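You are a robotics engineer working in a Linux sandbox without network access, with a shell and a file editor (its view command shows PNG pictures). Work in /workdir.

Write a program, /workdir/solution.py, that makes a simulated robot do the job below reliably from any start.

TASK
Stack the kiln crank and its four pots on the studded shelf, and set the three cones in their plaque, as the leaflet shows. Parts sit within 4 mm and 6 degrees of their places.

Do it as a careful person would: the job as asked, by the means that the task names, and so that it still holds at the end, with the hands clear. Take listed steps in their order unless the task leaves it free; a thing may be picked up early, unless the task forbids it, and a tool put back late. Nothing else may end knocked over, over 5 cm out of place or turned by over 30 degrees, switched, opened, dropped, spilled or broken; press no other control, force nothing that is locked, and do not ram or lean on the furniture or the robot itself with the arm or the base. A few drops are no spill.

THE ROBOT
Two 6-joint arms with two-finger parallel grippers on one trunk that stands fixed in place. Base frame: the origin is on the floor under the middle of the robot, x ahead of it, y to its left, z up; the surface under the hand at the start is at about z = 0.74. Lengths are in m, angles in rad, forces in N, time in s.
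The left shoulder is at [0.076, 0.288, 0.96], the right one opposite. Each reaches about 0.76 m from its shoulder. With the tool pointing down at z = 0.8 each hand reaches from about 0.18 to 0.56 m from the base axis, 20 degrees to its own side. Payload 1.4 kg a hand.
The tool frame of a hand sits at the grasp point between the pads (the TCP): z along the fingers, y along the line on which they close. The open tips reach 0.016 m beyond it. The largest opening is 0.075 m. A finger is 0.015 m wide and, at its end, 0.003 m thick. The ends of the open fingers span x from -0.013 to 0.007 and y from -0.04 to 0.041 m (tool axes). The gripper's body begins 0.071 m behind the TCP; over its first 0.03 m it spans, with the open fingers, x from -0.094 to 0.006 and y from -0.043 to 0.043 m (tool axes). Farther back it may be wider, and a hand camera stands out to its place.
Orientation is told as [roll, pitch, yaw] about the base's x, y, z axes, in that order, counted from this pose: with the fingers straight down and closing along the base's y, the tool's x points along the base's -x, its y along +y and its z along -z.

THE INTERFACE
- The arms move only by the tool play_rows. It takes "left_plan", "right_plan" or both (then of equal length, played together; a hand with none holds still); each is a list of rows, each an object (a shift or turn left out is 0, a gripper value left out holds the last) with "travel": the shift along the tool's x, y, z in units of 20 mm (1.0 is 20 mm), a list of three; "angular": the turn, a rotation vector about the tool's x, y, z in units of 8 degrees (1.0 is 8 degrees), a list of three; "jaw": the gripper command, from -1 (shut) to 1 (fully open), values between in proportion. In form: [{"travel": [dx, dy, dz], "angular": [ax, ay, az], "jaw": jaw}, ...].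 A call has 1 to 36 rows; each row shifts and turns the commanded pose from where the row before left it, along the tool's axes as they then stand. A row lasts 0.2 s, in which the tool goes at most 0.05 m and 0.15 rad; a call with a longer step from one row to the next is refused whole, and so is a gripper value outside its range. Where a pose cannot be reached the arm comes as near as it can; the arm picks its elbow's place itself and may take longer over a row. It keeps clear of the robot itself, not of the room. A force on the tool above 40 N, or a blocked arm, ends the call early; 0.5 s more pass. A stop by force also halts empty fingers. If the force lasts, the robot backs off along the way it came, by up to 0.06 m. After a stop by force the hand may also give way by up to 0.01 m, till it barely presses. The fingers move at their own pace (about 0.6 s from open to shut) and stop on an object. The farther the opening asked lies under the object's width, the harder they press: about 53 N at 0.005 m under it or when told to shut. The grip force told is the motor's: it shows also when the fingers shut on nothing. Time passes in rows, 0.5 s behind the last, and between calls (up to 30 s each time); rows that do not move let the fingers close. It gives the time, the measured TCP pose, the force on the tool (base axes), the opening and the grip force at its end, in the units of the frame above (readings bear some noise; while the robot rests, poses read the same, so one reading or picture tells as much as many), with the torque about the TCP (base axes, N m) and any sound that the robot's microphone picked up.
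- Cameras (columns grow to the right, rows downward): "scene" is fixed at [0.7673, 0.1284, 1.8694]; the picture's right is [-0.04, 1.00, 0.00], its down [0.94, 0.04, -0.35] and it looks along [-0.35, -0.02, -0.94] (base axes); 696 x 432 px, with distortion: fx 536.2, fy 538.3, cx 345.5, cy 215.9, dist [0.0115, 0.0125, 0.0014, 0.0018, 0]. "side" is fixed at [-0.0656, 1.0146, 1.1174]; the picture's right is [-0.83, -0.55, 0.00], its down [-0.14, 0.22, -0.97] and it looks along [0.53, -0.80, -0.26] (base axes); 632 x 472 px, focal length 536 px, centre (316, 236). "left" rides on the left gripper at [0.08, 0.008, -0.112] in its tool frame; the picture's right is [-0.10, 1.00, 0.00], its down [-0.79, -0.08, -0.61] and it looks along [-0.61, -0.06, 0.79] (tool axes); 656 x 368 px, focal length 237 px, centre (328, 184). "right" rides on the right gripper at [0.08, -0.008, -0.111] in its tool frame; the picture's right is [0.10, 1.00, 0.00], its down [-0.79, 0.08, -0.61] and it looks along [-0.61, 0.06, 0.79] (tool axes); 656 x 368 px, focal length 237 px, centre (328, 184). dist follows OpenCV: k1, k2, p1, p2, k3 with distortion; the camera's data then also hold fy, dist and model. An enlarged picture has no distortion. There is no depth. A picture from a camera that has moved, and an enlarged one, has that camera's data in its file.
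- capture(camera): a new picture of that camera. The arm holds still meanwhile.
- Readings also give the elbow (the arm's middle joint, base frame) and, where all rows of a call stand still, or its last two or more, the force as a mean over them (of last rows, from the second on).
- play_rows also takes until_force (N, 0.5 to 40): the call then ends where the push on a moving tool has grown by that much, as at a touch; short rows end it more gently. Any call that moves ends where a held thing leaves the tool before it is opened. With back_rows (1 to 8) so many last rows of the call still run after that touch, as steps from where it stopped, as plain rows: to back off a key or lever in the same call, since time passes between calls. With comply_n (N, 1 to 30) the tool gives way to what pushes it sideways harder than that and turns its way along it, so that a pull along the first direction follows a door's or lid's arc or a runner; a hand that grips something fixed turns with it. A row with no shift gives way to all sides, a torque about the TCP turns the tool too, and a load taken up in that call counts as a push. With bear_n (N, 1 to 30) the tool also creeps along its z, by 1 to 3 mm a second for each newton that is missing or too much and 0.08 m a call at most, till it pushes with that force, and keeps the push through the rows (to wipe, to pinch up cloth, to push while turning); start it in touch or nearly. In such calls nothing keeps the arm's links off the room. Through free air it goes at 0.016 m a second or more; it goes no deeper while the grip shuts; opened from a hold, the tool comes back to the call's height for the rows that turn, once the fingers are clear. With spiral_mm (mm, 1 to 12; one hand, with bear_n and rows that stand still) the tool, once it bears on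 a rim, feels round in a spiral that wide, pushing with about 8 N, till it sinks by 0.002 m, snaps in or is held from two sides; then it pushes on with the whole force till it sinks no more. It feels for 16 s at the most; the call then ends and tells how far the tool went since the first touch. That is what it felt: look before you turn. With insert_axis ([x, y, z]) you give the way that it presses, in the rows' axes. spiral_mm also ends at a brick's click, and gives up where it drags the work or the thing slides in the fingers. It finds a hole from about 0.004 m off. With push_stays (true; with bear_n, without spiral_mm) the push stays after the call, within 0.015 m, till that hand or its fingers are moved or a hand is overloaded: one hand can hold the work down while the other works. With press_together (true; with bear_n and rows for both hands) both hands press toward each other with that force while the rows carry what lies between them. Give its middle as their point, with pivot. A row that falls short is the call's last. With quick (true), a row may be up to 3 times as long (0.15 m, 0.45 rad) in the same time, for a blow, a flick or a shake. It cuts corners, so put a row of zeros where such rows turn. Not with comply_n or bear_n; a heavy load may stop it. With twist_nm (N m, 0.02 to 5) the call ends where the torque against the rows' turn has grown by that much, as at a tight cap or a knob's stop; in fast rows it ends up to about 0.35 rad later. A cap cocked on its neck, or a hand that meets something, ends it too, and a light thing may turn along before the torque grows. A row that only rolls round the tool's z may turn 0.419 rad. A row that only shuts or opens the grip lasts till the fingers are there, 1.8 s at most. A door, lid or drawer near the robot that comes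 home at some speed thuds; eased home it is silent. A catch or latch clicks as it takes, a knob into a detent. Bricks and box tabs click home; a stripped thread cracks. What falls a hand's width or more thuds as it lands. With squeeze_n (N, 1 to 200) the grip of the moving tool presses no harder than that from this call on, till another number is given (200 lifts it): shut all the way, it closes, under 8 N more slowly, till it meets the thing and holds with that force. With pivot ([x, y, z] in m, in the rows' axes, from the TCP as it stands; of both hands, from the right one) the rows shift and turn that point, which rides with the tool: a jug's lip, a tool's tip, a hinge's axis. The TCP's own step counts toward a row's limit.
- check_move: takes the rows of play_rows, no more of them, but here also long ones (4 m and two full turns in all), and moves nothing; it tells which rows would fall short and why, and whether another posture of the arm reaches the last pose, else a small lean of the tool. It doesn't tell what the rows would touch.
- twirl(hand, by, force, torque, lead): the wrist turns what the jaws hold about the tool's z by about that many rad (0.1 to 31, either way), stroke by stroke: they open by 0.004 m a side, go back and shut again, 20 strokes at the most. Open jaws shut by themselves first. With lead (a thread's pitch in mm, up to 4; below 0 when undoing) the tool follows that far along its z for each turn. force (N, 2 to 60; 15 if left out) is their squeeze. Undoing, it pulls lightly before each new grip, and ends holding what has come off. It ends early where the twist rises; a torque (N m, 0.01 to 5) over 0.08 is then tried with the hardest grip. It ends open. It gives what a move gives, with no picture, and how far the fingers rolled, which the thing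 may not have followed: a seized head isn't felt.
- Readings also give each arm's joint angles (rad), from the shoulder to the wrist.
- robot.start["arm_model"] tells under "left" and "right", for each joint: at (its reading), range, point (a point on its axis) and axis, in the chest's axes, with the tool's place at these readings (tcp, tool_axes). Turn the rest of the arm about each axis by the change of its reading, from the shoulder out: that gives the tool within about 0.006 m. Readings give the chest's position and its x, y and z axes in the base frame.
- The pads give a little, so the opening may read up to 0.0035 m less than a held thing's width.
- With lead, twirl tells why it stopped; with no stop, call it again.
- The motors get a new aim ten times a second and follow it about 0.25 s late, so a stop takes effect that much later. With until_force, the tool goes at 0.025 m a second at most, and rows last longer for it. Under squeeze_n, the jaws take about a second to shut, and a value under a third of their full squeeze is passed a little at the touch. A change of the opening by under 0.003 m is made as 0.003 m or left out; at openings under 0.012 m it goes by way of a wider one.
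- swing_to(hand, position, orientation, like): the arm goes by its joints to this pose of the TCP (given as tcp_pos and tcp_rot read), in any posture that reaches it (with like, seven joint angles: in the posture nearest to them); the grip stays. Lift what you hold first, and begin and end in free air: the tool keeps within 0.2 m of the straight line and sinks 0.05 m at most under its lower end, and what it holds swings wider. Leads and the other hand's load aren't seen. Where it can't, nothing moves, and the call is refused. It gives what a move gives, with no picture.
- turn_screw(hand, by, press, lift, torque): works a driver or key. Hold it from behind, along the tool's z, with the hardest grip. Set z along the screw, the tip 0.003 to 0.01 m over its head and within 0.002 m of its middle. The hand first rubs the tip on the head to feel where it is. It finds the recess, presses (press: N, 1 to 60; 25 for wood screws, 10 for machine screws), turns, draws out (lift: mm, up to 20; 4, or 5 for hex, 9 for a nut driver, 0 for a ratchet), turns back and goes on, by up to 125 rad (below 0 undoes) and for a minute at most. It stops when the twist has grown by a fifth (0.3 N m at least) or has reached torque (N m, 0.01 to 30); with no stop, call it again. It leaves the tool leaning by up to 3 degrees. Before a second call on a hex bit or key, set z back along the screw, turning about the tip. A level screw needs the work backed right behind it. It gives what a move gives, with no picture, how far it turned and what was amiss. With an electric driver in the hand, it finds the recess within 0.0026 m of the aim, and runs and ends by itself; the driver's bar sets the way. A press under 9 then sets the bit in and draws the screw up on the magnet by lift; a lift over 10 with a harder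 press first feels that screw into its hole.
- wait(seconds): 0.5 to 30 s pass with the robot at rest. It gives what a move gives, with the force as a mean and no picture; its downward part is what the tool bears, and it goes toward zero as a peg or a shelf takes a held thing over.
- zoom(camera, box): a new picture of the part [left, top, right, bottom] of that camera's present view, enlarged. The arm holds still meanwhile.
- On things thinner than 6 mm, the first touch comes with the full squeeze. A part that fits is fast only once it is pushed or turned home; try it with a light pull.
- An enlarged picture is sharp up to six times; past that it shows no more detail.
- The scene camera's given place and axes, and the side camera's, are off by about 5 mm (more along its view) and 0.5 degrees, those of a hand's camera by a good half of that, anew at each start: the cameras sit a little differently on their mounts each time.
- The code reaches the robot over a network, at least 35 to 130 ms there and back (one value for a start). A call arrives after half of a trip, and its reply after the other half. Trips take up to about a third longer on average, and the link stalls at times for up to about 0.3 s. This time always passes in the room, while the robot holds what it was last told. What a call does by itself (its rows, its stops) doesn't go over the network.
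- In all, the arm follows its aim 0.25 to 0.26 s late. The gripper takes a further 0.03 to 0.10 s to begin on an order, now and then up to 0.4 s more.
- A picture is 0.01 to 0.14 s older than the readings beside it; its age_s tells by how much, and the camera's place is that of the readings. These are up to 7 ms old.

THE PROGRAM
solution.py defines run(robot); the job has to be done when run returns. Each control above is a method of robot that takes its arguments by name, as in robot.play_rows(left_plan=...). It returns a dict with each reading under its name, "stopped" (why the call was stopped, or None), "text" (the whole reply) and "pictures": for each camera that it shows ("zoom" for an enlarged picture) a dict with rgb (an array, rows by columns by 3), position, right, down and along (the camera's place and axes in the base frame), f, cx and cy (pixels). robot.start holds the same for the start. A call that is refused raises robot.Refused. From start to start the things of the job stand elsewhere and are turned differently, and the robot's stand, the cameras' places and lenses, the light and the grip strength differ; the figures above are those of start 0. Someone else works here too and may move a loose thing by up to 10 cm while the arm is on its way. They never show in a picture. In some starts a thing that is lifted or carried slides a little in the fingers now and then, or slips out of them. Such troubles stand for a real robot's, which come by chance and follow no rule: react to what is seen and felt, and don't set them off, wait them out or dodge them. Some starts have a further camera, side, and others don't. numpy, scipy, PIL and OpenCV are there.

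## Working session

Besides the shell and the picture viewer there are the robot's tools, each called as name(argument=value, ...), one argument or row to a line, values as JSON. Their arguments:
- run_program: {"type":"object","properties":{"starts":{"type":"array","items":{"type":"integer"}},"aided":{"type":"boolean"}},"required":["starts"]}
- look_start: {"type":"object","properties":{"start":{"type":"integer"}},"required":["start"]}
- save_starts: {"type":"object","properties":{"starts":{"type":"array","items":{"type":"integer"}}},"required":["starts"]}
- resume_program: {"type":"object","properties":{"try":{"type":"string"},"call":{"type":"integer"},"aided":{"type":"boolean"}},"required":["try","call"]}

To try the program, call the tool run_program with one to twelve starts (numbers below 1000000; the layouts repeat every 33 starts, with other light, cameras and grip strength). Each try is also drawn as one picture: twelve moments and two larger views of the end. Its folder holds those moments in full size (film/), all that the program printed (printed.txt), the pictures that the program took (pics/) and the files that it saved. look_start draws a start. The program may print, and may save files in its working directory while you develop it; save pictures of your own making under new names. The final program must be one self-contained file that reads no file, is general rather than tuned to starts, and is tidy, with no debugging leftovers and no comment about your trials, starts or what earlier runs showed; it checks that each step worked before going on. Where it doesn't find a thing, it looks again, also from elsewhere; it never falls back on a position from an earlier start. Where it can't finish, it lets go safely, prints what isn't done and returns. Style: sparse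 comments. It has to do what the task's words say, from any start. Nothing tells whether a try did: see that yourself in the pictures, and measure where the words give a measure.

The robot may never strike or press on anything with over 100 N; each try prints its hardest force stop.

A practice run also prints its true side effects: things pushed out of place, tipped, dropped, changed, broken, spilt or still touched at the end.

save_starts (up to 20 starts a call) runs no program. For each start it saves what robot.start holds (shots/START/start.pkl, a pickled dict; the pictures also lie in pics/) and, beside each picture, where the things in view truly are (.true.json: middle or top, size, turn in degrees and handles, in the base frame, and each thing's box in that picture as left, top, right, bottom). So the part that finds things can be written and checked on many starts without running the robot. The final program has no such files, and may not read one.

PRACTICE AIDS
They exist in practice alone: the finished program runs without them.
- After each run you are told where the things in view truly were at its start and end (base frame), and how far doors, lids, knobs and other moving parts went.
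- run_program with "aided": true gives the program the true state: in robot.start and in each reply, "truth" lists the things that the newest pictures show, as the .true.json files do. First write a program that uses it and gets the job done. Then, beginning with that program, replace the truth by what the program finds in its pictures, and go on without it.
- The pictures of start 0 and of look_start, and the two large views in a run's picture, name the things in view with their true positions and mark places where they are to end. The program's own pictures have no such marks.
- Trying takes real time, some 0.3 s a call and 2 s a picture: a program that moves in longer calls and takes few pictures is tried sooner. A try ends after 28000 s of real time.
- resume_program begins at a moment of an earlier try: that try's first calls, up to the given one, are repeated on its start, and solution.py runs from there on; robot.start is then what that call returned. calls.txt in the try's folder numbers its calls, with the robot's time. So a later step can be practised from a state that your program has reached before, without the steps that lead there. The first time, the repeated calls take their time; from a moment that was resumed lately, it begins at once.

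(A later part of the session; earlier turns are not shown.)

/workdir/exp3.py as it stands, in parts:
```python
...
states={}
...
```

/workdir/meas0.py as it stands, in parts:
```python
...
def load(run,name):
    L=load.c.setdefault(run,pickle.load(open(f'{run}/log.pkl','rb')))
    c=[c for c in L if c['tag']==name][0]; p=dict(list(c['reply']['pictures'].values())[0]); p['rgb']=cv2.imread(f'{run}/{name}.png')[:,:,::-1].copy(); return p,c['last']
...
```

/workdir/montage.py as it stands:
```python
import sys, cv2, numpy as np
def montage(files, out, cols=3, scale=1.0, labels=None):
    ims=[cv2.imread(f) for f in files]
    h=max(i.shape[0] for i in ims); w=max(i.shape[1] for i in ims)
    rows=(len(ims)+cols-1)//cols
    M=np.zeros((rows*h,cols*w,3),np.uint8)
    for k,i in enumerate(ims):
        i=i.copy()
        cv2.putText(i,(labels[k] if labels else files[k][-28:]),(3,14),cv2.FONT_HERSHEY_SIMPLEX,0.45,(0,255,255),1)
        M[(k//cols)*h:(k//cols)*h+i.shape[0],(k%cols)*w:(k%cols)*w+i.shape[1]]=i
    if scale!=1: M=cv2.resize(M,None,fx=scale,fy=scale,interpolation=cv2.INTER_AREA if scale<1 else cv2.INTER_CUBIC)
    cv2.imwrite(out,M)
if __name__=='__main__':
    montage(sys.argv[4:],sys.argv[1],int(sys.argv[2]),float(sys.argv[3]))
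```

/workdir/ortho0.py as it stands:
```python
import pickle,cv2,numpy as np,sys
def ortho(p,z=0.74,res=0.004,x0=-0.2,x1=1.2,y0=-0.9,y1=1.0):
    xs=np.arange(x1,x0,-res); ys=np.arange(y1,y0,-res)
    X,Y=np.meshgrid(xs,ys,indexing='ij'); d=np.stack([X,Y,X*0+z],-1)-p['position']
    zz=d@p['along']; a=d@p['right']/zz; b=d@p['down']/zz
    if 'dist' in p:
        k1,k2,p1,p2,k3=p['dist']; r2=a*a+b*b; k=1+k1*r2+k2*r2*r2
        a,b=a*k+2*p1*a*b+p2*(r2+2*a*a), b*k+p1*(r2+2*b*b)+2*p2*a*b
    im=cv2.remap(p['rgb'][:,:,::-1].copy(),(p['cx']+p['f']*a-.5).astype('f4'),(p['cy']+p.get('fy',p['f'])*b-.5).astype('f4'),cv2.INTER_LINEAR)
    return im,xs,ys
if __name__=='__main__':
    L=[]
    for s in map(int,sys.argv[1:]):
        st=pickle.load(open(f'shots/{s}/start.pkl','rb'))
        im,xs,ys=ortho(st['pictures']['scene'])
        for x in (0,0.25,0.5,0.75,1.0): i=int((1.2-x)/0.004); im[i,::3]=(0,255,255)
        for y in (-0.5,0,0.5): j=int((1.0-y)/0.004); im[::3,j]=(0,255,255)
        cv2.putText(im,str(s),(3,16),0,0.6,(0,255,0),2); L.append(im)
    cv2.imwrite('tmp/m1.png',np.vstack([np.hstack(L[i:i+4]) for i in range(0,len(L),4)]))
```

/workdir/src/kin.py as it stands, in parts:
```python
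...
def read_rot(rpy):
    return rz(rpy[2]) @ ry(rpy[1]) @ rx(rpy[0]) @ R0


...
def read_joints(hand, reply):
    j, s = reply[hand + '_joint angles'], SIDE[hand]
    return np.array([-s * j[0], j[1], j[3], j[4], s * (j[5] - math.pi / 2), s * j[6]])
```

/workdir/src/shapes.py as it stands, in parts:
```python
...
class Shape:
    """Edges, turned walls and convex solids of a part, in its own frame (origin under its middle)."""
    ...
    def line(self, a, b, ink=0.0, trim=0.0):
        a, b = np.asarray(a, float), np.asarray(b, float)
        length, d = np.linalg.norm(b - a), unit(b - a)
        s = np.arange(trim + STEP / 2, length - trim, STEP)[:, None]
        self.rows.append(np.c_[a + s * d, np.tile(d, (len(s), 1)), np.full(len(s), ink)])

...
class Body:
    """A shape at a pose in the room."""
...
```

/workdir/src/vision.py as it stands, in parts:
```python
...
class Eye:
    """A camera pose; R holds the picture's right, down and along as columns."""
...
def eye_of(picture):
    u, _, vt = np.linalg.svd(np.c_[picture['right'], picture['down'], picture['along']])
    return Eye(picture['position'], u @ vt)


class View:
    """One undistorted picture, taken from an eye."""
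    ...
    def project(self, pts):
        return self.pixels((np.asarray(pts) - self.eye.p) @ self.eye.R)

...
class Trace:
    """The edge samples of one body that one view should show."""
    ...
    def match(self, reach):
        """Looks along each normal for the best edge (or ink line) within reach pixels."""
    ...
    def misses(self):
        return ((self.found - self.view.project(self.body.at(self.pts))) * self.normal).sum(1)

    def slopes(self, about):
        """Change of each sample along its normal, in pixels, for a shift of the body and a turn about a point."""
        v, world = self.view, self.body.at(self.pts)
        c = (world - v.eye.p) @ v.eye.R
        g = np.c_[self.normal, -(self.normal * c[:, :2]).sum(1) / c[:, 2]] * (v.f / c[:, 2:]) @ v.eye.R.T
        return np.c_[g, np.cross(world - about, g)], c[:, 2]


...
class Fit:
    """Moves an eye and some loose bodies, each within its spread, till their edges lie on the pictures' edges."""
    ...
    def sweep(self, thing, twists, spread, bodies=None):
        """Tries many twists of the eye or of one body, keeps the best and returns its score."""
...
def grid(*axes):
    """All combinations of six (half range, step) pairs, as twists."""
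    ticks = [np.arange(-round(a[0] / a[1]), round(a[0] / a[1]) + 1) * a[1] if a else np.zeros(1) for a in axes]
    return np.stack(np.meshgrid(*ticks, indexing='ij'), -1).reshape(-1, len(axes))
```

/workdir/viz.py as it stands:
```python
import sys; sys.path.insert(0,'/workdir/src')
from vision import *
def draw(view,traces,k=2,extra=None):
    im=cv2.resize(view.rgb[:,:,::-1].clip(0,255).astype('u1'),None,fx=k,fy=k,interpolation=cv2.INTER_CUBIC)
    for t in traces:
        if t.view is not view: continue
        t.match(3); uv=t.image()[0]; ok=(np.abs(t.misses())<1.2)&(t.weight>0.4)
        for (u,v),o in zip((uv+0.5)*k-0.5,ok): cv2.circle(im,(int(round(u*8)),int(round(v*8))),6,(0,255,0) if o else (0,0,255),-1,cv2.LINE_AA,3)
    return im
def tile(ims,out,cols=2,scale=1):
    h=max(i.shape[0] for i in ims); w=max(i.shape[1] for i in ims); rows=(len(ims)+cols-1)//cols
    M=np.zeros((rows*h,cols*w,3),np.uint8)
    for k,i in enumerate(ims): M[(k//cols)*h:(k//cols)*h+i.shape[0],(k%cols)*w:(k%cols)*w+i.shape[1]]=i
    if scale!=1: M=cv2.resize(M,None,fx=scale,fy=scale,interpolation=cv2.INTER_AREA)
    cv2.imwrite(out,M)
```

View /workdir/tmp/m1.png

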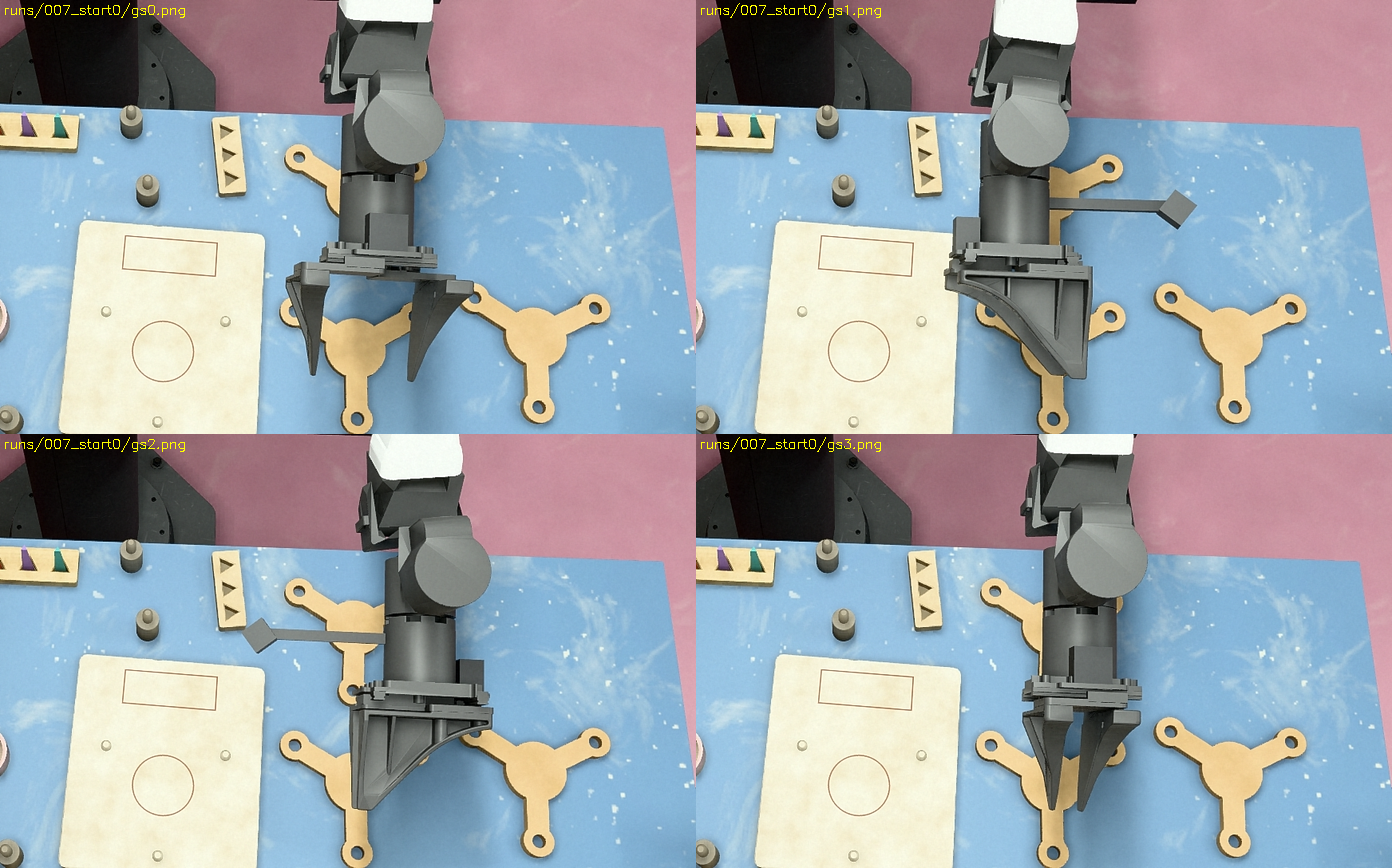

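View /workdir/tmp/m2.png

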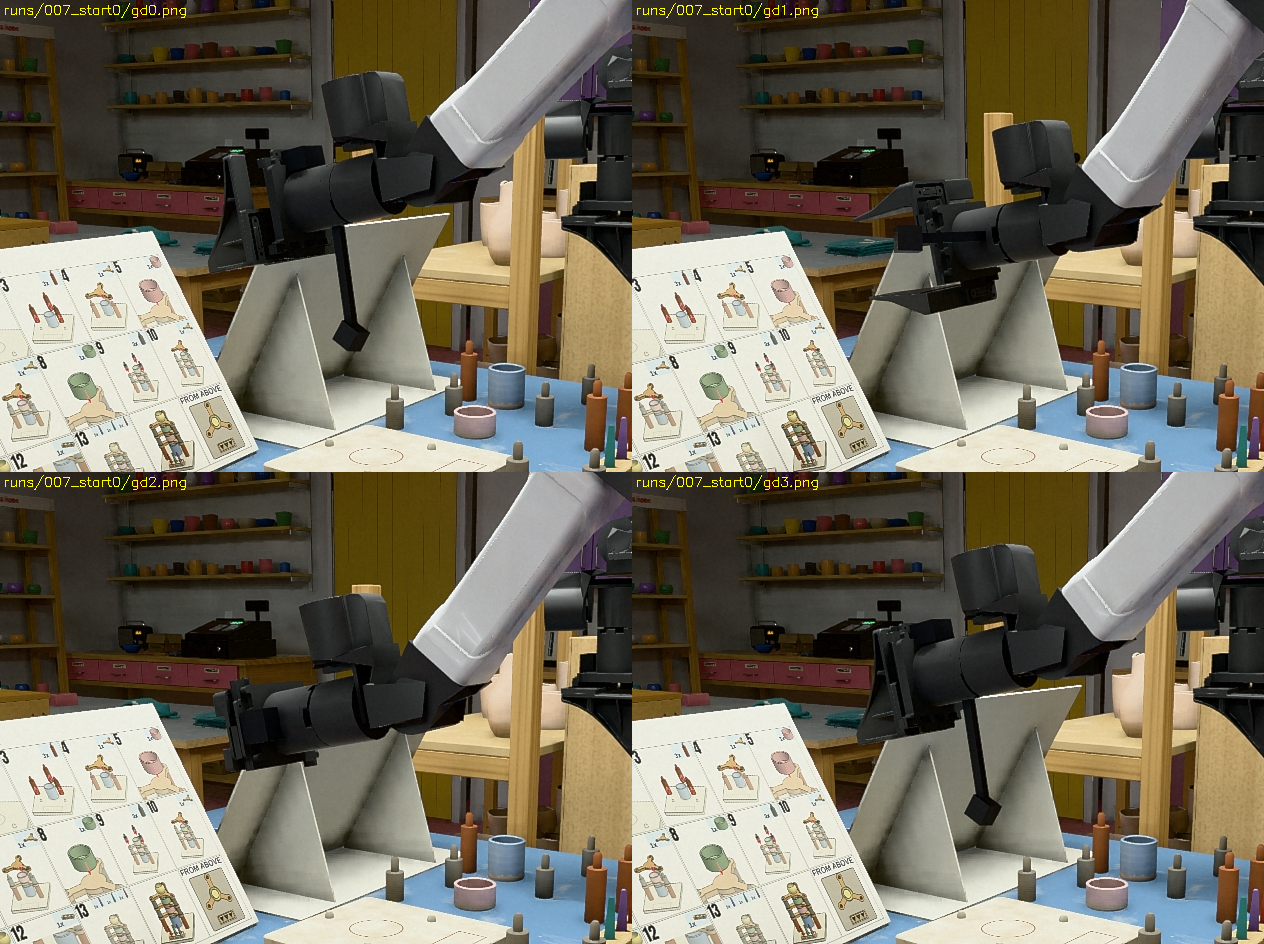

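View /workdir/tmp/m3.png

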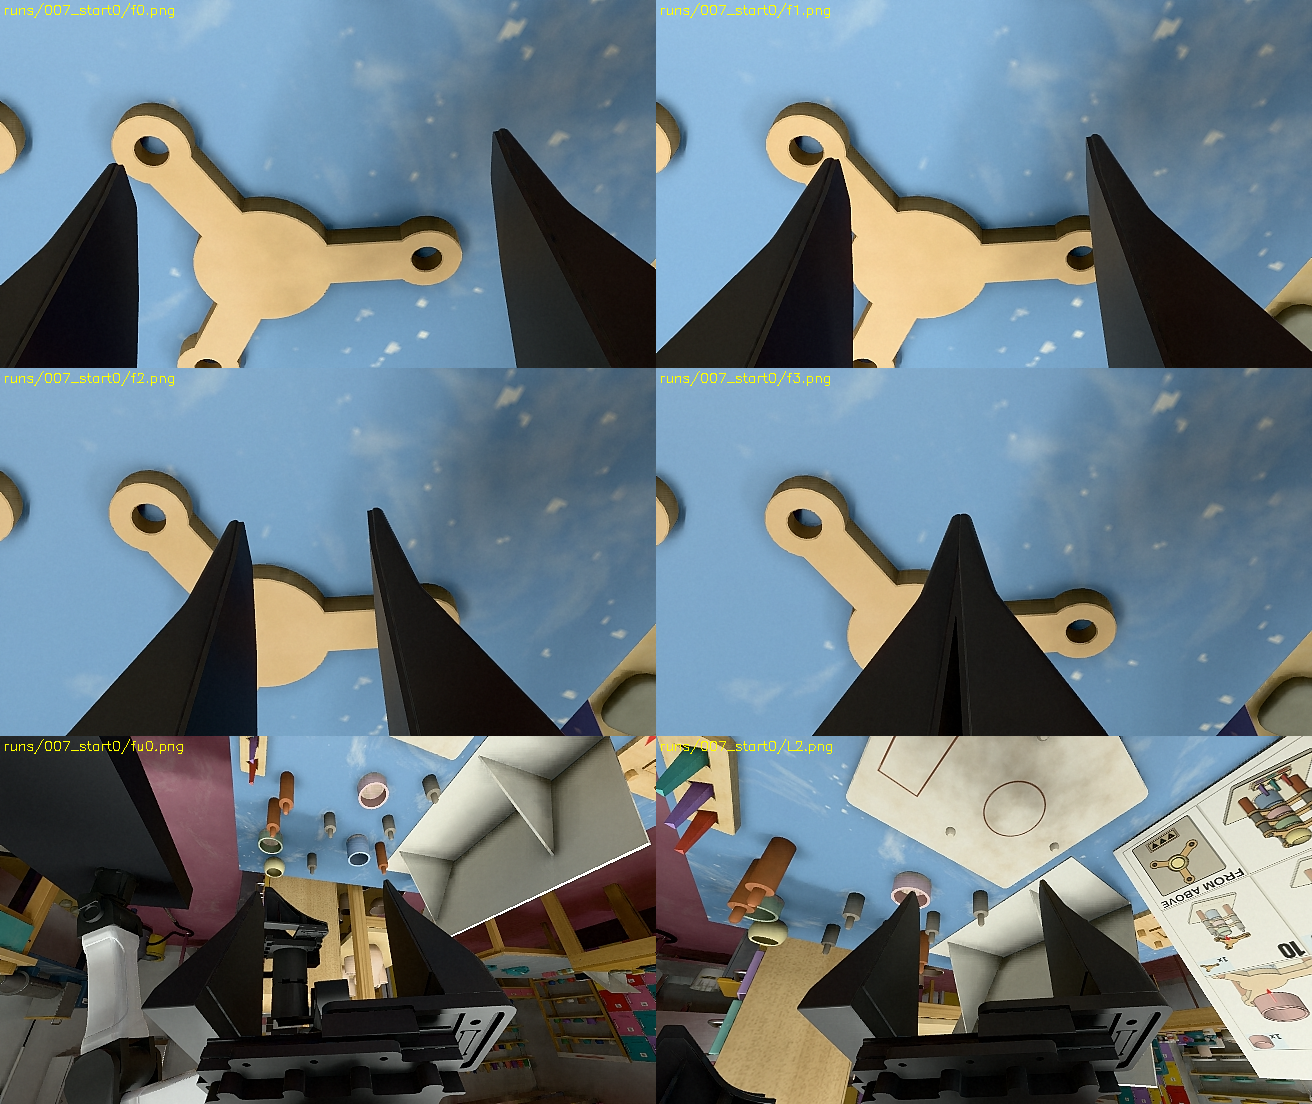

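```bash
cd /workdir && cat ba.py; cat meas0.py | head -30; python - <<'E'
import pickle,numpy as np
np.set_printoptions(precision=4,suppress=True)
print(pickle.load(open('tmp/dim.pkl','rb')))
S=pickle.load(open('runs/007_start0/states.pkl','rb'))
for k,v in S.items(): print(k,v['tool'][0],v['width'])
L=pickle.load(open('runs/007_start0/log.pkl','rb'))
print(L[-3]['reply'].keys()); print(L[-2]['reply']['text'])
E
```

```text
from cal2 import *
from scipy.spatial import cKDTree
import functools
MK=dict(shelf=make_shelf,tall=make_pillar,short=make_pillar,setter=make_setter,blue=make_pot,pink=make_pot,green=make_pot,yellow=make_bowl,plaque=make_holder,rack=make_holder,cone=make_cone)
DIM=dict(shelf=dict(hx=0.1,hy=0.113,shift=-0.021,top=0.015,circle=0.0315,ring=0.072,place=-0.102,px=0.0495,py=0.0185,r=0.0055,tip=0.0028,z1=0.005,z2=0.009),
 tall=dict(body=0.07,r=0.0125,peg=0.0055,tip=0.0028,z1=0.015,z2=0.02),short=dict(body=0.04,r=0.0125,peg=0.0055,tip=0.0028,z1=0.015,z2=0.02),
 setter=dict(top=0.012,hub=0.031,half=0.011,eye=0.015,hole=0.0066,ring=0.072),blue=dict(height=0.056,r=0.027,inner=0.023),pink=dict(height=0.03,r=0.028,inner=0.024),green=dict(height=0.03,r=0.028,inner=0.024),
 yellow=dict(height=0.037,r=0.027,middle=0.019,squash=1.0,rim=0.021,inner=0.019),plaque=dict(hx=0.045,hy=0.015,top=0.014,pitch=0.028,socket=0.0112,shift=0.0015),rack=dict(hx=0.055,hy=0.02,top=0.012,pitch=0.036,socket=0.0125,shift=0.0),cone=dict(height=0.055,foot=0.009,tip=0.0035))
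def run_ba(groups,B,DIM,free,iters=(5,4,3,2.5,2),fixed=('hx','hy'),gap=4,bodyspread=None):
    # groups: list of (views, blockers)
    names=[(k,d) for k in free for d in DIM[k] if not (k=='shelf' and d in fixed)]
    for reach in iters:
        for k in DIM: SH[k]=MK[k](**DIM[k])
        for b in B: b.shape=SH[b.kind]
        pert={(k,d):MK[k](**{**DIM[k],d:DIM[k][d]+(0.0001 if d!='squash' else 0.004)}) for k,d in names}
        nb=6*len(B); N=len(names)+nb+6*len(groups)+1
        H=np.zeros((N,N)); g=np.zeros(N)
        for gi,(views,G) in enumerate(groups):
            F=Fit(views,B,{},spread_of(),G,gap=gap)
            for t in F.traces:
                t.match(reach); r=t.misses(); sl,depth=t.slopes(F.eye.p); v=t.view
                w=t.weight/(1+(r/(0.4*reach))**2)**2/(1+(0.0002*v.f/depth)**2)
                idx=[];cols=[]
                o=len(names)+nb+6*gi; idx+=list(range(o,o+6)); cols.append(-sl)
                o=len(names)+6*B.index(t.body); idx+=list(range(o,o+6)); cols.append(t.slopes(t.body.p)[0])
                if 'scene' not in v.name: idx.append(N-1); cols.append((((v.project(t.body.at(t.pts))-v.centre)*t.normal).sum(1))[:,None])
                e=t.body.local(F.eye.p)
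                for j,(k,d) in enumerate(names):
                    if k!=t.body.kind: continue
                    rows=pert[k,d].contours(e); rows[:,2]+=np.clip(TABLE+PAINT-t.body.at(rows[:,:3])[:,2],0,PAINT); near=rows[cKDTree(rows[:,:3]).query(t.pts)[1]]
                    dp=near[:,:3]-t.pts; dp-=near[:,3:6]*((dp*near[:,3:6]).sum(1)/(near[:,3:6]**2).sum(1))[:,None]
                    dp[np.linalg.norm(dp,axis=1)>0.0004]=0
                    idx.append(j); cols.append(((dp@t.body.R.T)*sl[:,:3]).sum(1)[:,None]/0.0001)
                J=np.hstack(cols); H[np.ix_(idx,idx)]+=J.T@(w[:,None]*J); g[idx]+=J.T@(w*r)
        pr=np.r_[np.full(len(names),0.002),np.concatenate([[1e-7,1e-7,1e-7,1e-7,1e-7,1e-7] if b.kind=='shelf' else [0.002,0.002,1e-7,1e-7,1e-7,0.02 if b.kind in('setter','plaque','rack','cone') else 1e-7] for b in B]),np.tile([0.01]*3+[0.02]*3,len(groups)),1e-9 if not run_ba.focal else 0.01]
        H+=np.diag(1/pr**2); x=np.linalg.solve(H,g); sd=np.sqrt(np.diag(np.linalg.inv(H)))
        for j,(k,d) in enumerate(names): DIM[k][d]+=x[j]*(40 if d=='squash' else 1)
        for i,b in enumerate(B): d=x[len(names)+6*i:][:6]; b.p=b.p+d[:3]; b.R=exp(d[3:])@b.R
        for gi,(views,G) in enumerate(groups):
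            d=x[len(names)+nb+6*gi:][:6]; e=views[0].eye; e.p=e.p+d[:3]; e.R=exp(d[3:])@e.R
            for v in views:
                if 'scene' not in v.name: v.f*=1+x[-1]
    for k in DIM: SH[k]=MK[k](**DIM[k])
    for b in B: b.shape=SH[b.kind]
    for k in free: print(k,{d:round(float(v)*1000,2) for d,v in DIM[k].items()})
    print('f',groups[-1][0][0].f)
run_ba.focal=False
def group(RUN,o):
    pic,last=load(RUN,o['tag']); v=View(pic,Eye(*o['e'])); v.name=o['tag']
    T=o['e'][1]@o['e0'][1].T
    return [v],[Body('gripper',rough_gripper(last[o['h']+'_width']),o['e'][0]+T@(o['p']-o['e0'][0]),T@o['R'])]
if __name__=='__main__':
    M,ep,eR=pickle.load(open('tmp/map0.pkl','rb')); B=[Body(k,SH[k],p,R) for k,p,R in M]
    eye=Eye(ep,eR); V=[View(load(RUN,'tile%d'%i)[0],eye) for i in range(8)]
    for v in V: v.name='scene'
    O=[o for o in pickle.load(open('tmp/poses0.pkl','rb')) if '_' not in o['tag'] and o['sup'][1]>480]
    groups=[(V,[])]+[group(RUN,o) for o in O]
    free=[k for k in DIM if k!='cone']
    DIM.update(pickle.load(open('tmp/dim.pkl','rb')))
    for k,d in (('shelf','top'),('tall','body'),('short','body'),('setter','top'),('blue','height'),('pink','height'),('green','height'),('yellow','height'),('yellow','middle'),('plaque','top'),('rack','top')): DIM[k][d]+=0.0013
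    for v,_ in groups: v[0].eye.p[2]+=0.0013
    run_ba(groups,B,DIM,free,iters=(5,4,3,2.5))
    run_ba(groups,B,DIM,free,iters=(2.5,2,2))
    pickle.dump(([(b.kind,b.p,b.R) for b in B],eye.p,eye.R),open('tmp/map0.pkl','wb')); pickle.dump(DIM,open('tmp/dim.pkl','wb'))
from devlib import *
import json
def load(run,name):
    L=load.c.setdefault(run,pickle.load(open(f'{run}/log.pkl','rb')))
    c=[c for c in L if c['tag']==name][0]; p=dict(list(c['reply']['pictures'].values())[0]); p['rgb']=cv2.imread(f'{run}/{name}.png')[:,:,::-1].copy(); return p,c['last']
load.c={}
def patch(p,c,z,yaw,hx,hy,res=0.00025):
    xs=np.arange(-hx,hx,res); ys=np.arange(hy,-hy,-res); X,Y=np.meshgrid(xs,ys)
    P=np.stack([X,Y,0*X],-1).reshape(-1,3)@rz(yaw).T+[c[0],c[1],z]
    uv=(project(p,P)-0.5).astype('f4').reshape(*X.shape,2)
    im=cv2.remap(p['rgb'][:,:,::-1].copy(),uv[...,0],uv[...,1],cv2.INTER_CUBIC)
    for x in np.arange(-0.2,0.2,0.01):
        j=int(round((x+hx)/res)); i=int(round((hy-x)/res))
        if 0<=j<im.shape[1]: im[::4,j]=(0,0,255) if abs(x)<1e-6 else (0,0,0)
        if 0<=i<im.shape[0]: im[i,::4]=(0,0,255) if abs(x)<1e-6 else (0,0,0)
    return im
if __name__=='__main__':
    R='runs/006_start0'
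    def hit(p,u,v,z):
        d=p['along']+p['right']*(u-p['cx'])/p['f']+p['down']*(v-p['cy'])/p['f']; return p['position']+d*(z-p['position'][2])/d[2]
    t1=load(R,'tile1')[0]; t2=load(R,'tile2')[0]; t6=load(R,'tile6')[0];t0=load(R,'tile0')[0]
    print(hit(t1,326,158,0.752),hit(t2,263,184,0.752),hit(t2,489,251,0.752),hit(t0,249,232,0.765))
    cv2.imwrite('tmp/a.png',patch(t1,hit(t1,326,158,0.752),0.752,np.radians(-90),0.1,0.04))
    cv2.imwrite('tmp/b.png',patch(t2,hit(t2,263,184,0.752),0.752,np.radians(180+3),0.1,0.04))
    cv2.imwrite('tmp/c.png',patch(t2,hit(t2,489,251,0.752),0.752,np.radians(-93),0.1,0.1))
    sh=np.maximum.reduce([patch(t,[0.537,0.138],0.752,np.radians(-92),0.135,0.135,0.000333) for t in (t6,t2,load(R,'tile5')[0])])
    cv2.imwrite('tmp/d.png',sh)
    a,b,c=[cv2.imread(f'tmp/{k}.png') for k in 'abc']
    M=np.zeros((1130,1620,3),'u1'); M[:320,:800]=a[:320,:800]; M[:320,810:1610]=b[:320,:800]; M[325:1125,:800]=c[:800,:800]; M[325:1125,810:1610]=sh[:800,:800]; cv2.imwrite('tmp/m1.png',M)
{'shelf': {'hx': 0.1, 'hy': 0.113, 'shift': np.float64(-0.022184151545224084), 'top': np.float64(0.015890420376148667), 'circle': np.float64(0.03139106132393346), 'ring': np.float64(0.07208812995218608), 'place': np.float64(-0.10245592004971502), 'px': np.float64(0.049425532538163335), 'py': np.float64(0.018314192057114247), 'r': np.float64(0.005288428252154391), 'tip': np.float64(0.0031135905314129595), 'z1': np.float64(0.0036757665802569384), 'z2': np.float64(0.008171646418200274)}, 'tall': {'body': np.float64(0.06979165225026274), 'r': np.float64(0.012245342023777889), 'peg': np.float64(0.00535072504536517), 'tip': np.float64(0.0029610197844311945), 'z1': np.float64(0.015330780251258981), 'z2': np.float64(0.020571265079618956)}, 'short': {'body': np.float64(0.039922230414959514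), 'r': np.float64(0.012350026910361947), 'peg': np.float64(0.0054063850491019045), 'tip': np.float64(0.0029408878738282525), 'z1': np.float64(0.015893256776064534), 'z2': np.float64(0.020374310873977248)}, 'setter': {'top': np.float64(0.011712515473739022), 'hub': np.float64(0.030899852558051624), 'half': np.float64(0.011038135282966741), 'eye': np.float64(0.015343430459600122), 'hole': np.float64(0.006568465603693196), 'ring': np.float64(0.07200207644043423)}, 'blue': {'height': np.float64(0.05620378336509891), 'r': np.float64(0.026901891521077588), 'inner': np.float64(0.022607566626072172)}, 'pink': {'height': np.float64(0.030126313213372353), 'r': np.float64(0.02789317050823784), 'inner': np.float64(0.023625713648429577)}, 'green': {'height': np.float64(0.029752345095624282), 'r': np.float64(0.027890261190301868), 'inner': np.float64(0.023711047379351535)}, 'yellow': {'height': np.float64(0.04053791359056444), 'r': np.float64(0.027601880717267727), 'middle': np.float64(0.02128424849135048), 'squash': np.float64(0.8632656498548448), 'rim': np.float64(0.019226452855023297), 'inner': np.float64(0.019097675761538146)}, 'plaque': {'hx': np.float64(0.04498852759797723), 'hy': np.float64(0.01501531200110381), 'top': np.float64(0.015287641148254183), 'pitch': np.float64(0.027949116775030123), 'socket': np.float64(0.010449518164461092), 'shift': np.float64(0.002019450921438673)}, 'rack': {'hx': np.float64(0.05504755640001268), 'hy': np.float64(0.02002036556036627), 'top': np.float64(0.015585386010429456), 'pitch': np.float64(0.03609913966661672), 'socket': np.float64(0.011892994446143708), 'shift': np.float64(0.002118453999965084)}, 'cone': {'height': 0.055, 'foot': 0.009, 'tip': 0.0035}}
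L0 [0.3274 0.0832 0.9559] 0.0749
R0 [ 0.3555 -0.1797  0.9598] 0.0749
L1 [0.4175 0.2504 0.9015] 0.0749
L2 [0.4976 0.1475 0.9013] 0.0749
gs0 [0.6015 0.2969 0.9976] 0.0749
gs1 [0.6006 0.3025 1.0029] 0.0749
gs2 [0.5993 0.2969 0.9996] 0.0202
gs3 [0.5994 0.3031 0.9957] 0.0202
f0 [0.4009 0.4982 0.8818] 0.0749
f1 [0.4005 0.4993 0.8817] 0.05
f2 [0.4009 0.4997 0.882 ] 0.0248
f3 [0.4    0.4991 0.8802] 0.0
fu0 [0.3792 0.102  1.0983] 0.0749
dict_keys(['stopped', 'text', '2.97 times; it has an f, cx and cy of its own', 'truth', 'pictures'])
time: 47.0
left_tcp_pos: [0.3798, 0.1013, 1.099]
left_tcp_rot: [-0.045, -0.505, -1.164]
left_force: [4.3, -1.0, 2.3]
left_wrist_torque: [0.02, 0.03, 0.02]
left_width: 0.0749
left_finger_force: 0.0
left_joint angles: [0.469, 0.312, 0.0, 0.988, 1.47, 1.22, -0.641]
left_elbow: [0.1501, 0.2541, 1.211]
right_tcp_pos: [0.3549, -0.1737, 0.9576]
right_tcp_rot: [0.005, 0.0, 0.0]
right_force: [0.6, 0.1, -0.6]
right_wrist_torque: [0.0, -0.02, 0.02]
right_width: 0.0749
right_finger_force: 0.1
right_joint angles: [0.354, 0.344, 0.0, 1.51, 1.286, 1.567, 0.354]
right_elbow: [0.1619, -0.262, 1.209]
left joints allow a turn about the tool's z of: [1.396, -2.793]
chest position: [-0.0, -0.0001, 0.9598]
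chest axes: [[1.0, 0.0, 0.0], [0.0, 1.0, 0.0], [0.0, 0.0, 1.0]]
```

```bash
cd /workdir && cat > fing.py <<'E'
from meas0 import *
from viz import *
from scipy.optimize import least_squares
RUN='runs/007_start0'
def lens(pic,last,h):
    q=read_joints(h,last); p,R=np.array(last[h+'_tcp_pos']),read_rot(last[h+'_tcp_rot']); e=eye_of(pic); return R.T@(e.p-p),R.T@e.R
P=[load(RUN,'f%d'%i) for i in range(4)]
at,ax=lens(*P[0],'left'); print(at,ax)
picks={0:dict(A=((113,164),(505,129)),B=((47,243),(572,204)),D=((126,167),(494,133)),E=((137,208),(491,180))),
       1:dict(A=((173,160),(442,135)),B=((115,239),(492,209)),D=((184,162),(432,138)),E=((195,205),(431,185))),
       2:dict(A=((233,153),(381,140)),B=((187,233),(418,217)),D=((243,154),(370,143)),E=((253,200),(371,190))),
       3:dict(A=((298,147),(314,147)),B=((262,226),(342,230)))}
def res(x):
    e=Eye(at+x[12:15],exp(x[15:18])@ax); out=[]
    for i,d in picks.items():
        v=View(P[i][0],e) if i not in res.v else res.v[i]; res.v[i]=v; v.eye=e; w=P[i][1]['left_width']
        for k,uv in d.items():
            X=x['ABDE'.index(k)*3:][:3]
            for s,u in zip((-1,1),uv): out+=list(v.project([X[0],s*(w/2+X[1]),X[2]])-u)
    return np.r_[out,x[12:15]/0.003,x[15:]/0.005]
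res.v={}
x=least_squares(res,np.r_[0.006,0.003,0.016,0.006,0.008,-0.01,-0.009,0,0.016,-0.012,0,0,np.zeros(6)],x_scale=0.001)
print((x.x*1000).round(1).reshape(-1,3),np.abs(x.fun).max())
im=cv2.imread(RUN+'/f0.png').astype('f4'); g=(np.clip(im/70,0,1)**0.8*255).astype('u1')
im2=cv2.imread(RUN+'/f2.png').astype('f4'); g2=(np.clip(im2/70,0,1)**0.8*255).astype('u1')
tile([cv2.resize(g[100:,:],None,fx=2.2,fy=2.2,interpolation=cv2.INTER_CUBIC),cv2.resize(g2[100:,:],None,fx=2.2,fy=2.2,interpolation=cv2.INTER_CUBIC)],'tmp/m1.png',1)
E
python fing.py
```

```text
[ 0.0802  0.0081 -0.1119] [[-0.0982 -0.7879 -0.6079]
 [ 0.9952 -0.0762 -0.062 ]
 [ 0.0026 -0.611   0.7916]]
[[ 11.3   2.   11.7]
 [ 11.9   6.9 -15.8]
 [  9.3   0.5  14.3]
 [ -0.1  -0.1  11.7]
 [  0.    2.9  -0. ]
 [ -3.6   0.   -1.8]] 7.8886990806259405
```

View /workdir/tmp/m1.png

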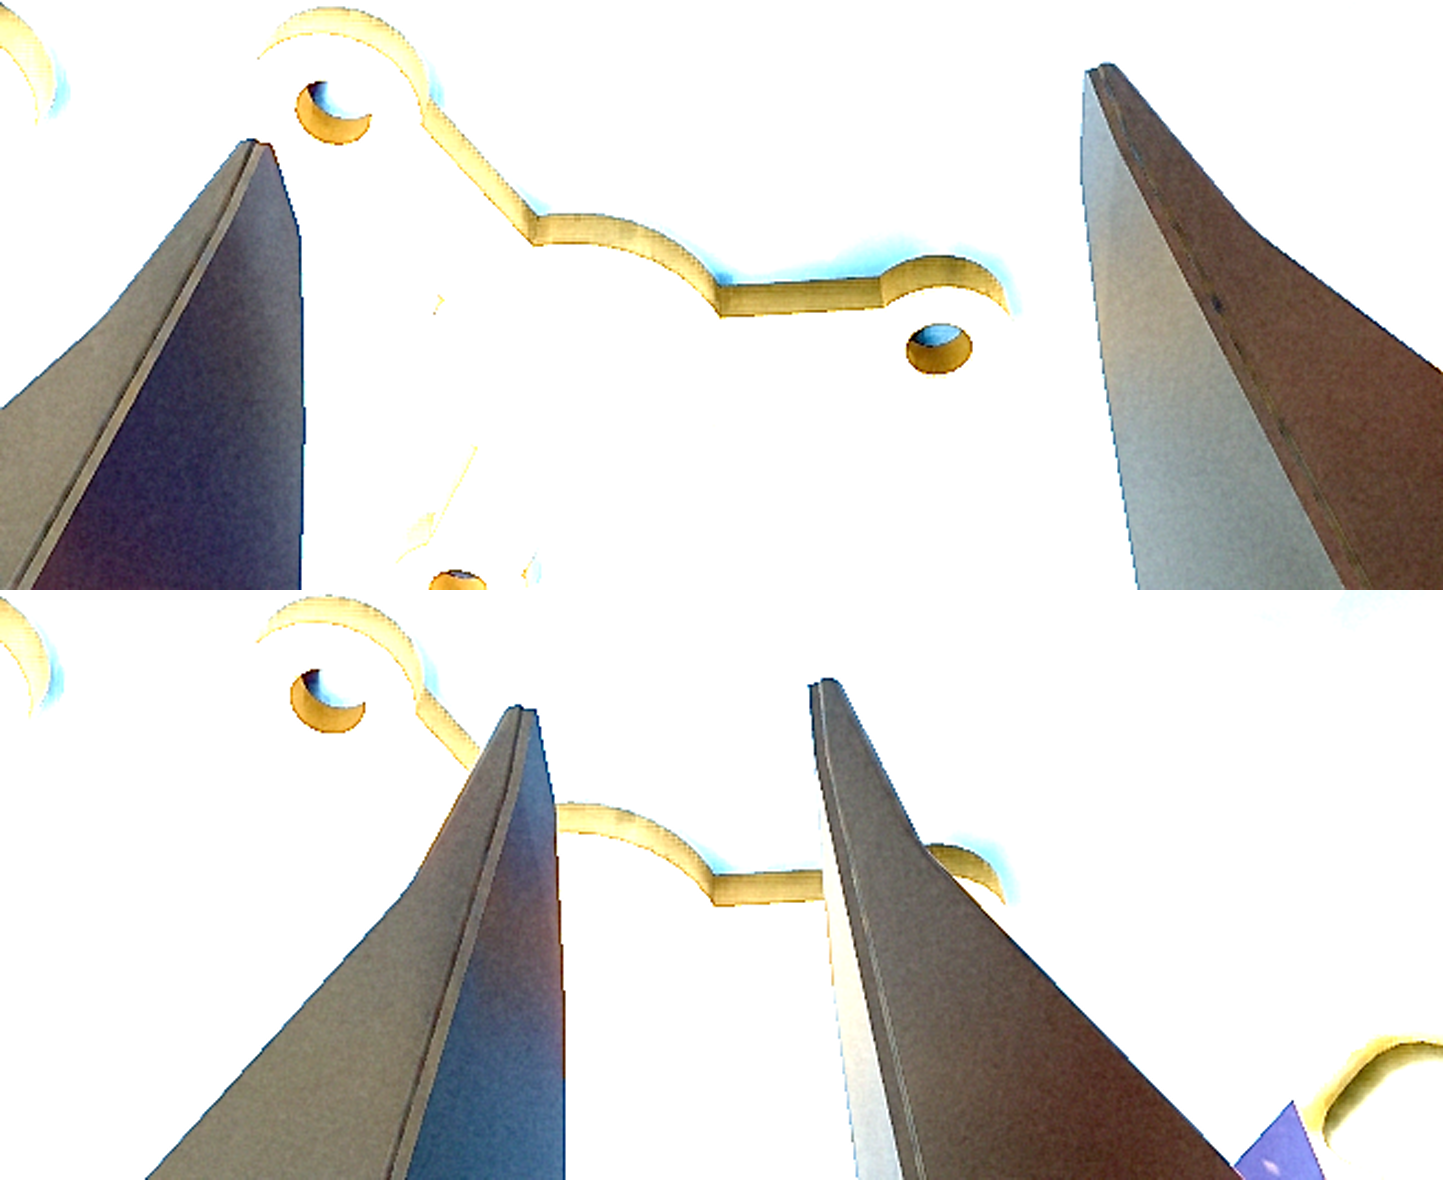

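```bash
cd /workdir && cat > fing2.py <<'E'
from meas0 import *
from viz import *
RUN='runs/007_start0'
def lens(pic,last,h):
    q=read_joints(h,last); p,R=np.array(last[h+'_tcp_pos']),read_rot(last[h+'_tcp_rot']); e=eye_of(pic); return R.T@(e.p-p),R.T@e.R
X=np.array([[6.5,2.2,15],[7,7,-13],[7,28,-55],[5,0,17],[-4.5,0,15],[-45,0,-27]])/1000.
LINES=[(0,1),(1,2),(3,4),(4,5),(0,3)]
def shape(X,w):
    s=Shape(); meta=[]
    for sg in (-1,1):
        Y=np.c_[X[:,0],sg*(w/2+X[:,1]),X[:,2]]
        for a,b in LINES:
            s.line(Y[a],Y[b],trim=0.0006 if (a,b)==(0,3) else 0.0015)
    s.edges=np.vstack(s.rows); return s
def bary(t,X,w):
    best=np.full(len(t.pts),9.); J=np.zeros((len(t.pts),3,18))
    for sg in (-1,1):
        Y=np.c_[X[:,0],sg*(w/2+X[:,1]),X[:,2]]
        for a,b in LINES:
            d=Y[b]-Y[a]; u=np.clip((t.pts-Y[a])@d/(d@d),0,1); dist=np.linalg.norm(Y[a]+u[:,None]*d-t.pts,axis=1)+1e-3*(np.sign(t.pts[:,1]+1e-9*sg)!=sg); m=dist<best; best[m]=dist[m]
            J[m]=0; D=np.diag([1,sg,1.])
            J[m,:,3*a:3*a+3]=(1-u[m])[:,None,None]*D; J[m,:,3*b:3*b+3]=u[m][:,None,None]*D
    return J
import vision; vision.TABLE=-9
groups=[]
P=[load(RUN,'f%d'%i) for i in range(4)]
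at,ax=lens(*P[0],'left'); e=Eye(at+[-0.0048,0.0029,0.003],ax)
groups.append(dict(home=(at,ax),eye=e,views=[(View(p,e),l['left_width']) for p,l in P[:3]]))
for s in range(33):
    st=pickle.load(open(f'shots/{s}/start.pkl','rb'))
    for h in SIDE:
        if s==0 and h=='left': continue
        at,ax=lens(st['pictures'][h],st,h); e=Eye(at,ax); groups.append(dict(home=(at,ax),eye=e,views=[(View(st['pictures'][h],e),st[h+'_width'])],name=(s,h)))
def fitall(X,reaches,sweep=False):
    for g in groups if sweep else ():
        v,w=g['views'][0]; G=Body('g',shape(X,w),[0,0,0]); F=Fit([v],[G],{},np.diag([0.003]*3+[0.005]*3),gap=2); k=v.f/237
        F.sweep(g['eye'],grid((0.009,0.001),(0.009,0.001),(0.009,0.001),0,0,0),2*k); v.maps={}
    for reach in reaches:
        N=18+6*len(groups); H=np.zeros((N,N)); gr=np.zeros(N)
        for gi,g in enumerate(groups):
            idx=np.r_[np.arange(18),18+6*gi+np.arange(6)]
            for v,w in g['views']:
                k=v.f/237; G=Body('g',shape(X,w),[0,0,0]); t=Trace(v,G,[],2*k); t.match(reach*k); r=t.misses(); sl,_=t.slopes(v.eye.p)
                wt=t.weight/(1+(r/(0.4*reach*k))**2)**2/0.5**2*(3 if k>1 else 0.3)
                J=np.c_[np.einsum('ni,nij->nj',sl[:,:3],bary(t,X,w)),-sl]
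                H[np.ix_(idx,idx)]+=J.T@(wt[:,None]*J); gr[idx]+=J.T@(wt*r); g['t']=t
            d=np.r_[g['eye'].p-g['home'][0],log(g['eye'].R@g['home'][1].T)]; pr=1/np.array([0.003]*3+[0.005]*3)**2; i6=idx[18:]
            H[i6,i6]+=pr; gr[i6]-=pr*d; g['d']=d
        H[np.arange(18),np.arange(18)]+=1/0.001**2
        x=np.linalg.solve(H,gr); X=X+x[:18].reshape(6,3)
        for gi,g in enumerate(groups): d=x[18+6*gi:][:6]; g['eye'].p=g['eye'].p+d[:3]; g['eye'].R=exp(d[3:])@g['eye'].R
    print((X*1000).round(2)); D=np.array([g['d'] for g in groups])*1000; print(D[0],'\nmean',D.mean(0),'\nsd',D.std(0),'\nmax',np.abs(D).max(0))
    return X
allg=groups; groups=allg[:1]; X=fitall(X,(8,8,6,6,4,4,3,2,2,1,1))
groups=allg; X=fitall(X,(4,3,3,2,2,2),True); X=fitall(X,(4,3,3,2,2,2,2,2,2),True)
pickle.dump(X,open('tmp/finger.pkl','wb'))
ims=[]
for v,w in allg[0]['views'][::2]: ims.append(draw(v,[Trace(v,Body('g',shape(X,w),[0,0,0]),[],4)],1))
for g in allg[5:65:15]: v,w=g['views'][0]; ims.append(draw(v,[g['t']],2)[200:568,328:984])
tile(ims,'tmp/m1.png',2)
E
python fing2.py
```

```text
[[  7.42   2.76  16.04]
 [  7.5    7.7  -12.17]
 [  7.18  26.19 -55.94]
 [  6.33   0.32  15.98]
 [ -4.44  -0.14  14.04]
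 [-43.81   1.43 -28.36]]
[-3.1324  3.2889  1.7874 -4.1985 -0.5087  0.1988] 
mean [-3.1324  3.2889  1.7874 -4.1985 -0.5087  0.1988] 
sd [0. 0. 0. 0. 0. 0.] 
max [3.1324 3.2889 1.7874 4.1985 0.5087 0.1988]
[[  5.18   2.68  16.48]
 [  5.62   7.46 -11.68]
 [  5.55  26.13 -55.96]
 [  3.77   0.41  16.43]
 [ -7.23  -0.19  13.48]
 [-43.38   1.51 -28.8 ]]
[ -3.9866   3.2646   2.1942  -4.3635 -10.2785   0.0675] 
mean [ 0.043  -0.0126  0.0144  1.1802  0.0164  1.206 ] 
sd [2.8265 1.8402 2.5984 3.3604 3.522  3.8653] 
max [ 8.1569  5.5291  9.9486  7.3497 10.3959 11.9615]
[[  5.17   2.7   16.34]
 [  5.6    7.46 -11.68]
 [  5.52  26.14 -55.96]
 [  3.85   0.41  16.39]
 [ -7.24  -0.19  13.51]
 [-43.38   1.51 -28.8 ]]
[ -4.0202   3.2674   2.186   -4.3661 -10.3763   0.1048] 
mean [ 0.0055 -0.0048 -0.0028  1.2     0.0019  1.2555] 
sd [2.8275 1.8377 2.5986 3.3276 3.5066 3.7729] 
max [ 8.1843  5.5147  9.9295  7.446  10.3763 11.948 ]
```

View /workdir/tmp/m1.png

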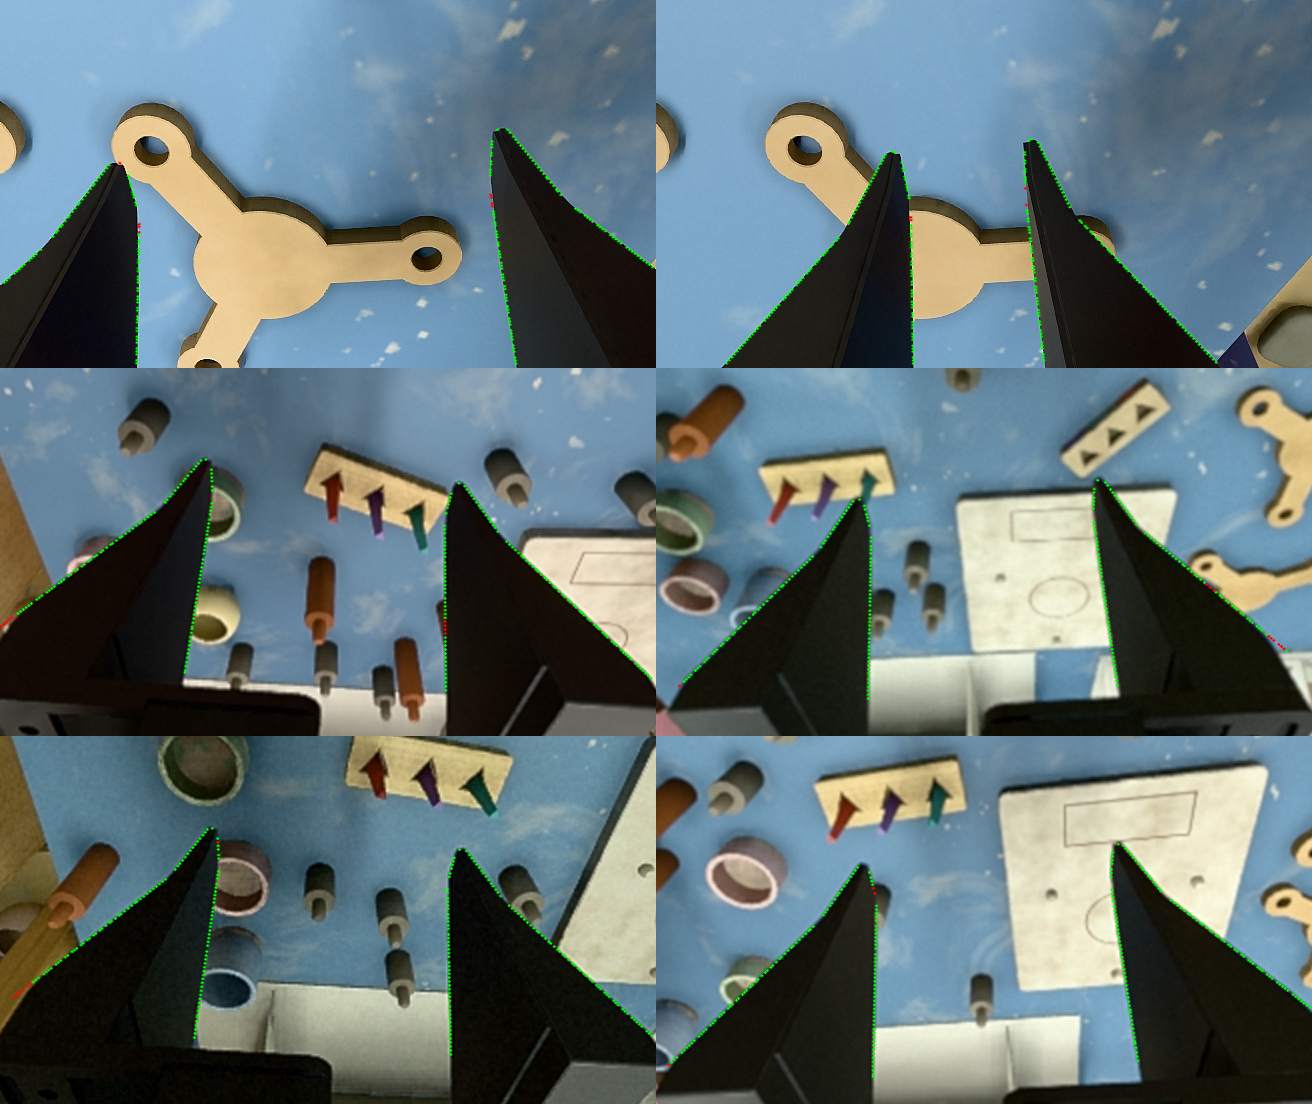

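```bash
cd /workdir; ls shots/3 shots/3/pics; cat furn.py | head -40; python montage.py tmp/m1.png 2 1 shots/3/pics/*scene.png shots/13/pics/*scene.png shots/19/pics/*scene.png shots/6/pics/*scene.png shots/3/pics/*side.png shots/13/pics/*side.png
```

```text
shots/3:
pics
start.pkl

shots/3/pics:
000_left.json
000_left.png
000_left.true.json
000_right.json
000_right.png
000_right.true.json
000_scene.json
000_scene.png
000_scene.true.json
000_side.json
000_side.png
000_side.true.json
from ortho0 import *
from devlib import *
import json
def corner(p):
    im,xs,ys=ortho(p,res=0.002,x0=0.05,x1=0.8,y0=-0.65,y1=0.9)
    f=cv2.GaussianBlur(im.astype('f4'),(0,0),0.7)+8; b=np.log(f[...,0]/f[...,2]); ref=np.percentile(b[(xs>0.4)&(xs<0.7)][:,(ys>-0.25)&(ys<0.55)],70)
    m=(b>ref-0.3)&(np.log(f[...,1]/f[...,2])>0.15)
    rows=m[:,(ys>-0.28)&(ys<0.55)].mean(1); x0=xs[np.where(rows>0.12)[0].max()]
    cols=m[(xs>x0)&(xs<x0+0.4)].mean(0); y0=ys[np.where(cols>0.15)[0].max()]; y1=ys[np.where(cols>0.15)[0].min()]
    return x0,y0,y1
def proj(p,X):
    d=np.atleast_2d(X)-p['position']; zz=d@p['along']; a=d@p['right']/zz; b=d@p['down']/zz
    if 'dist' in p:
        k1,k2,p1,p2,k3=p['dist']; r2=a*a+b*b; k=1+k1*r2+k2*r2*r2
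        a,b=a*k+2*p1*a*b+p2*(r2+2*a*a), b*k+p1*(r2+2*b*b)+2*p2*a*b
    return np.c_[p['cx']+p['f']*a,p['cy']+p.get('fy',p['f'])*b]
if __name__=='__main__':
    C={}
    for s in range(33):
        st=pickle.load(open(f'shots/{s}/start.pkl','rb')); c=corner(st['pictures']['scene']); C[s]=c
        sh=json.load(open(f'shots/{s}/pics/000_scene.true.json'))['things'][0]['centre']
        print(s,np.round(c,3),'w %.3f'%(c[2]-c[1]),'shelf rel',np.round([sh[0]-c[0],sh[1]-c[1]],3),'R',np.round(st['right_tcp_pos'],2),end='\n' if s%2 else ' | ')
    pickle.dump(C,open('tmp/corners.pkl','wb'))
    from viz import tile
    ims=[]
    for s in (4,7,8,9):
        im=cv2.resize(cv2.imread(f'shots/{s}/pics/000_scene.png'),None,fx=1.4,fy=1.4,interpolation=cv2.INTER_CUBIC); ims.append(im)
    tile(ims,'tmp/m1.png')
```

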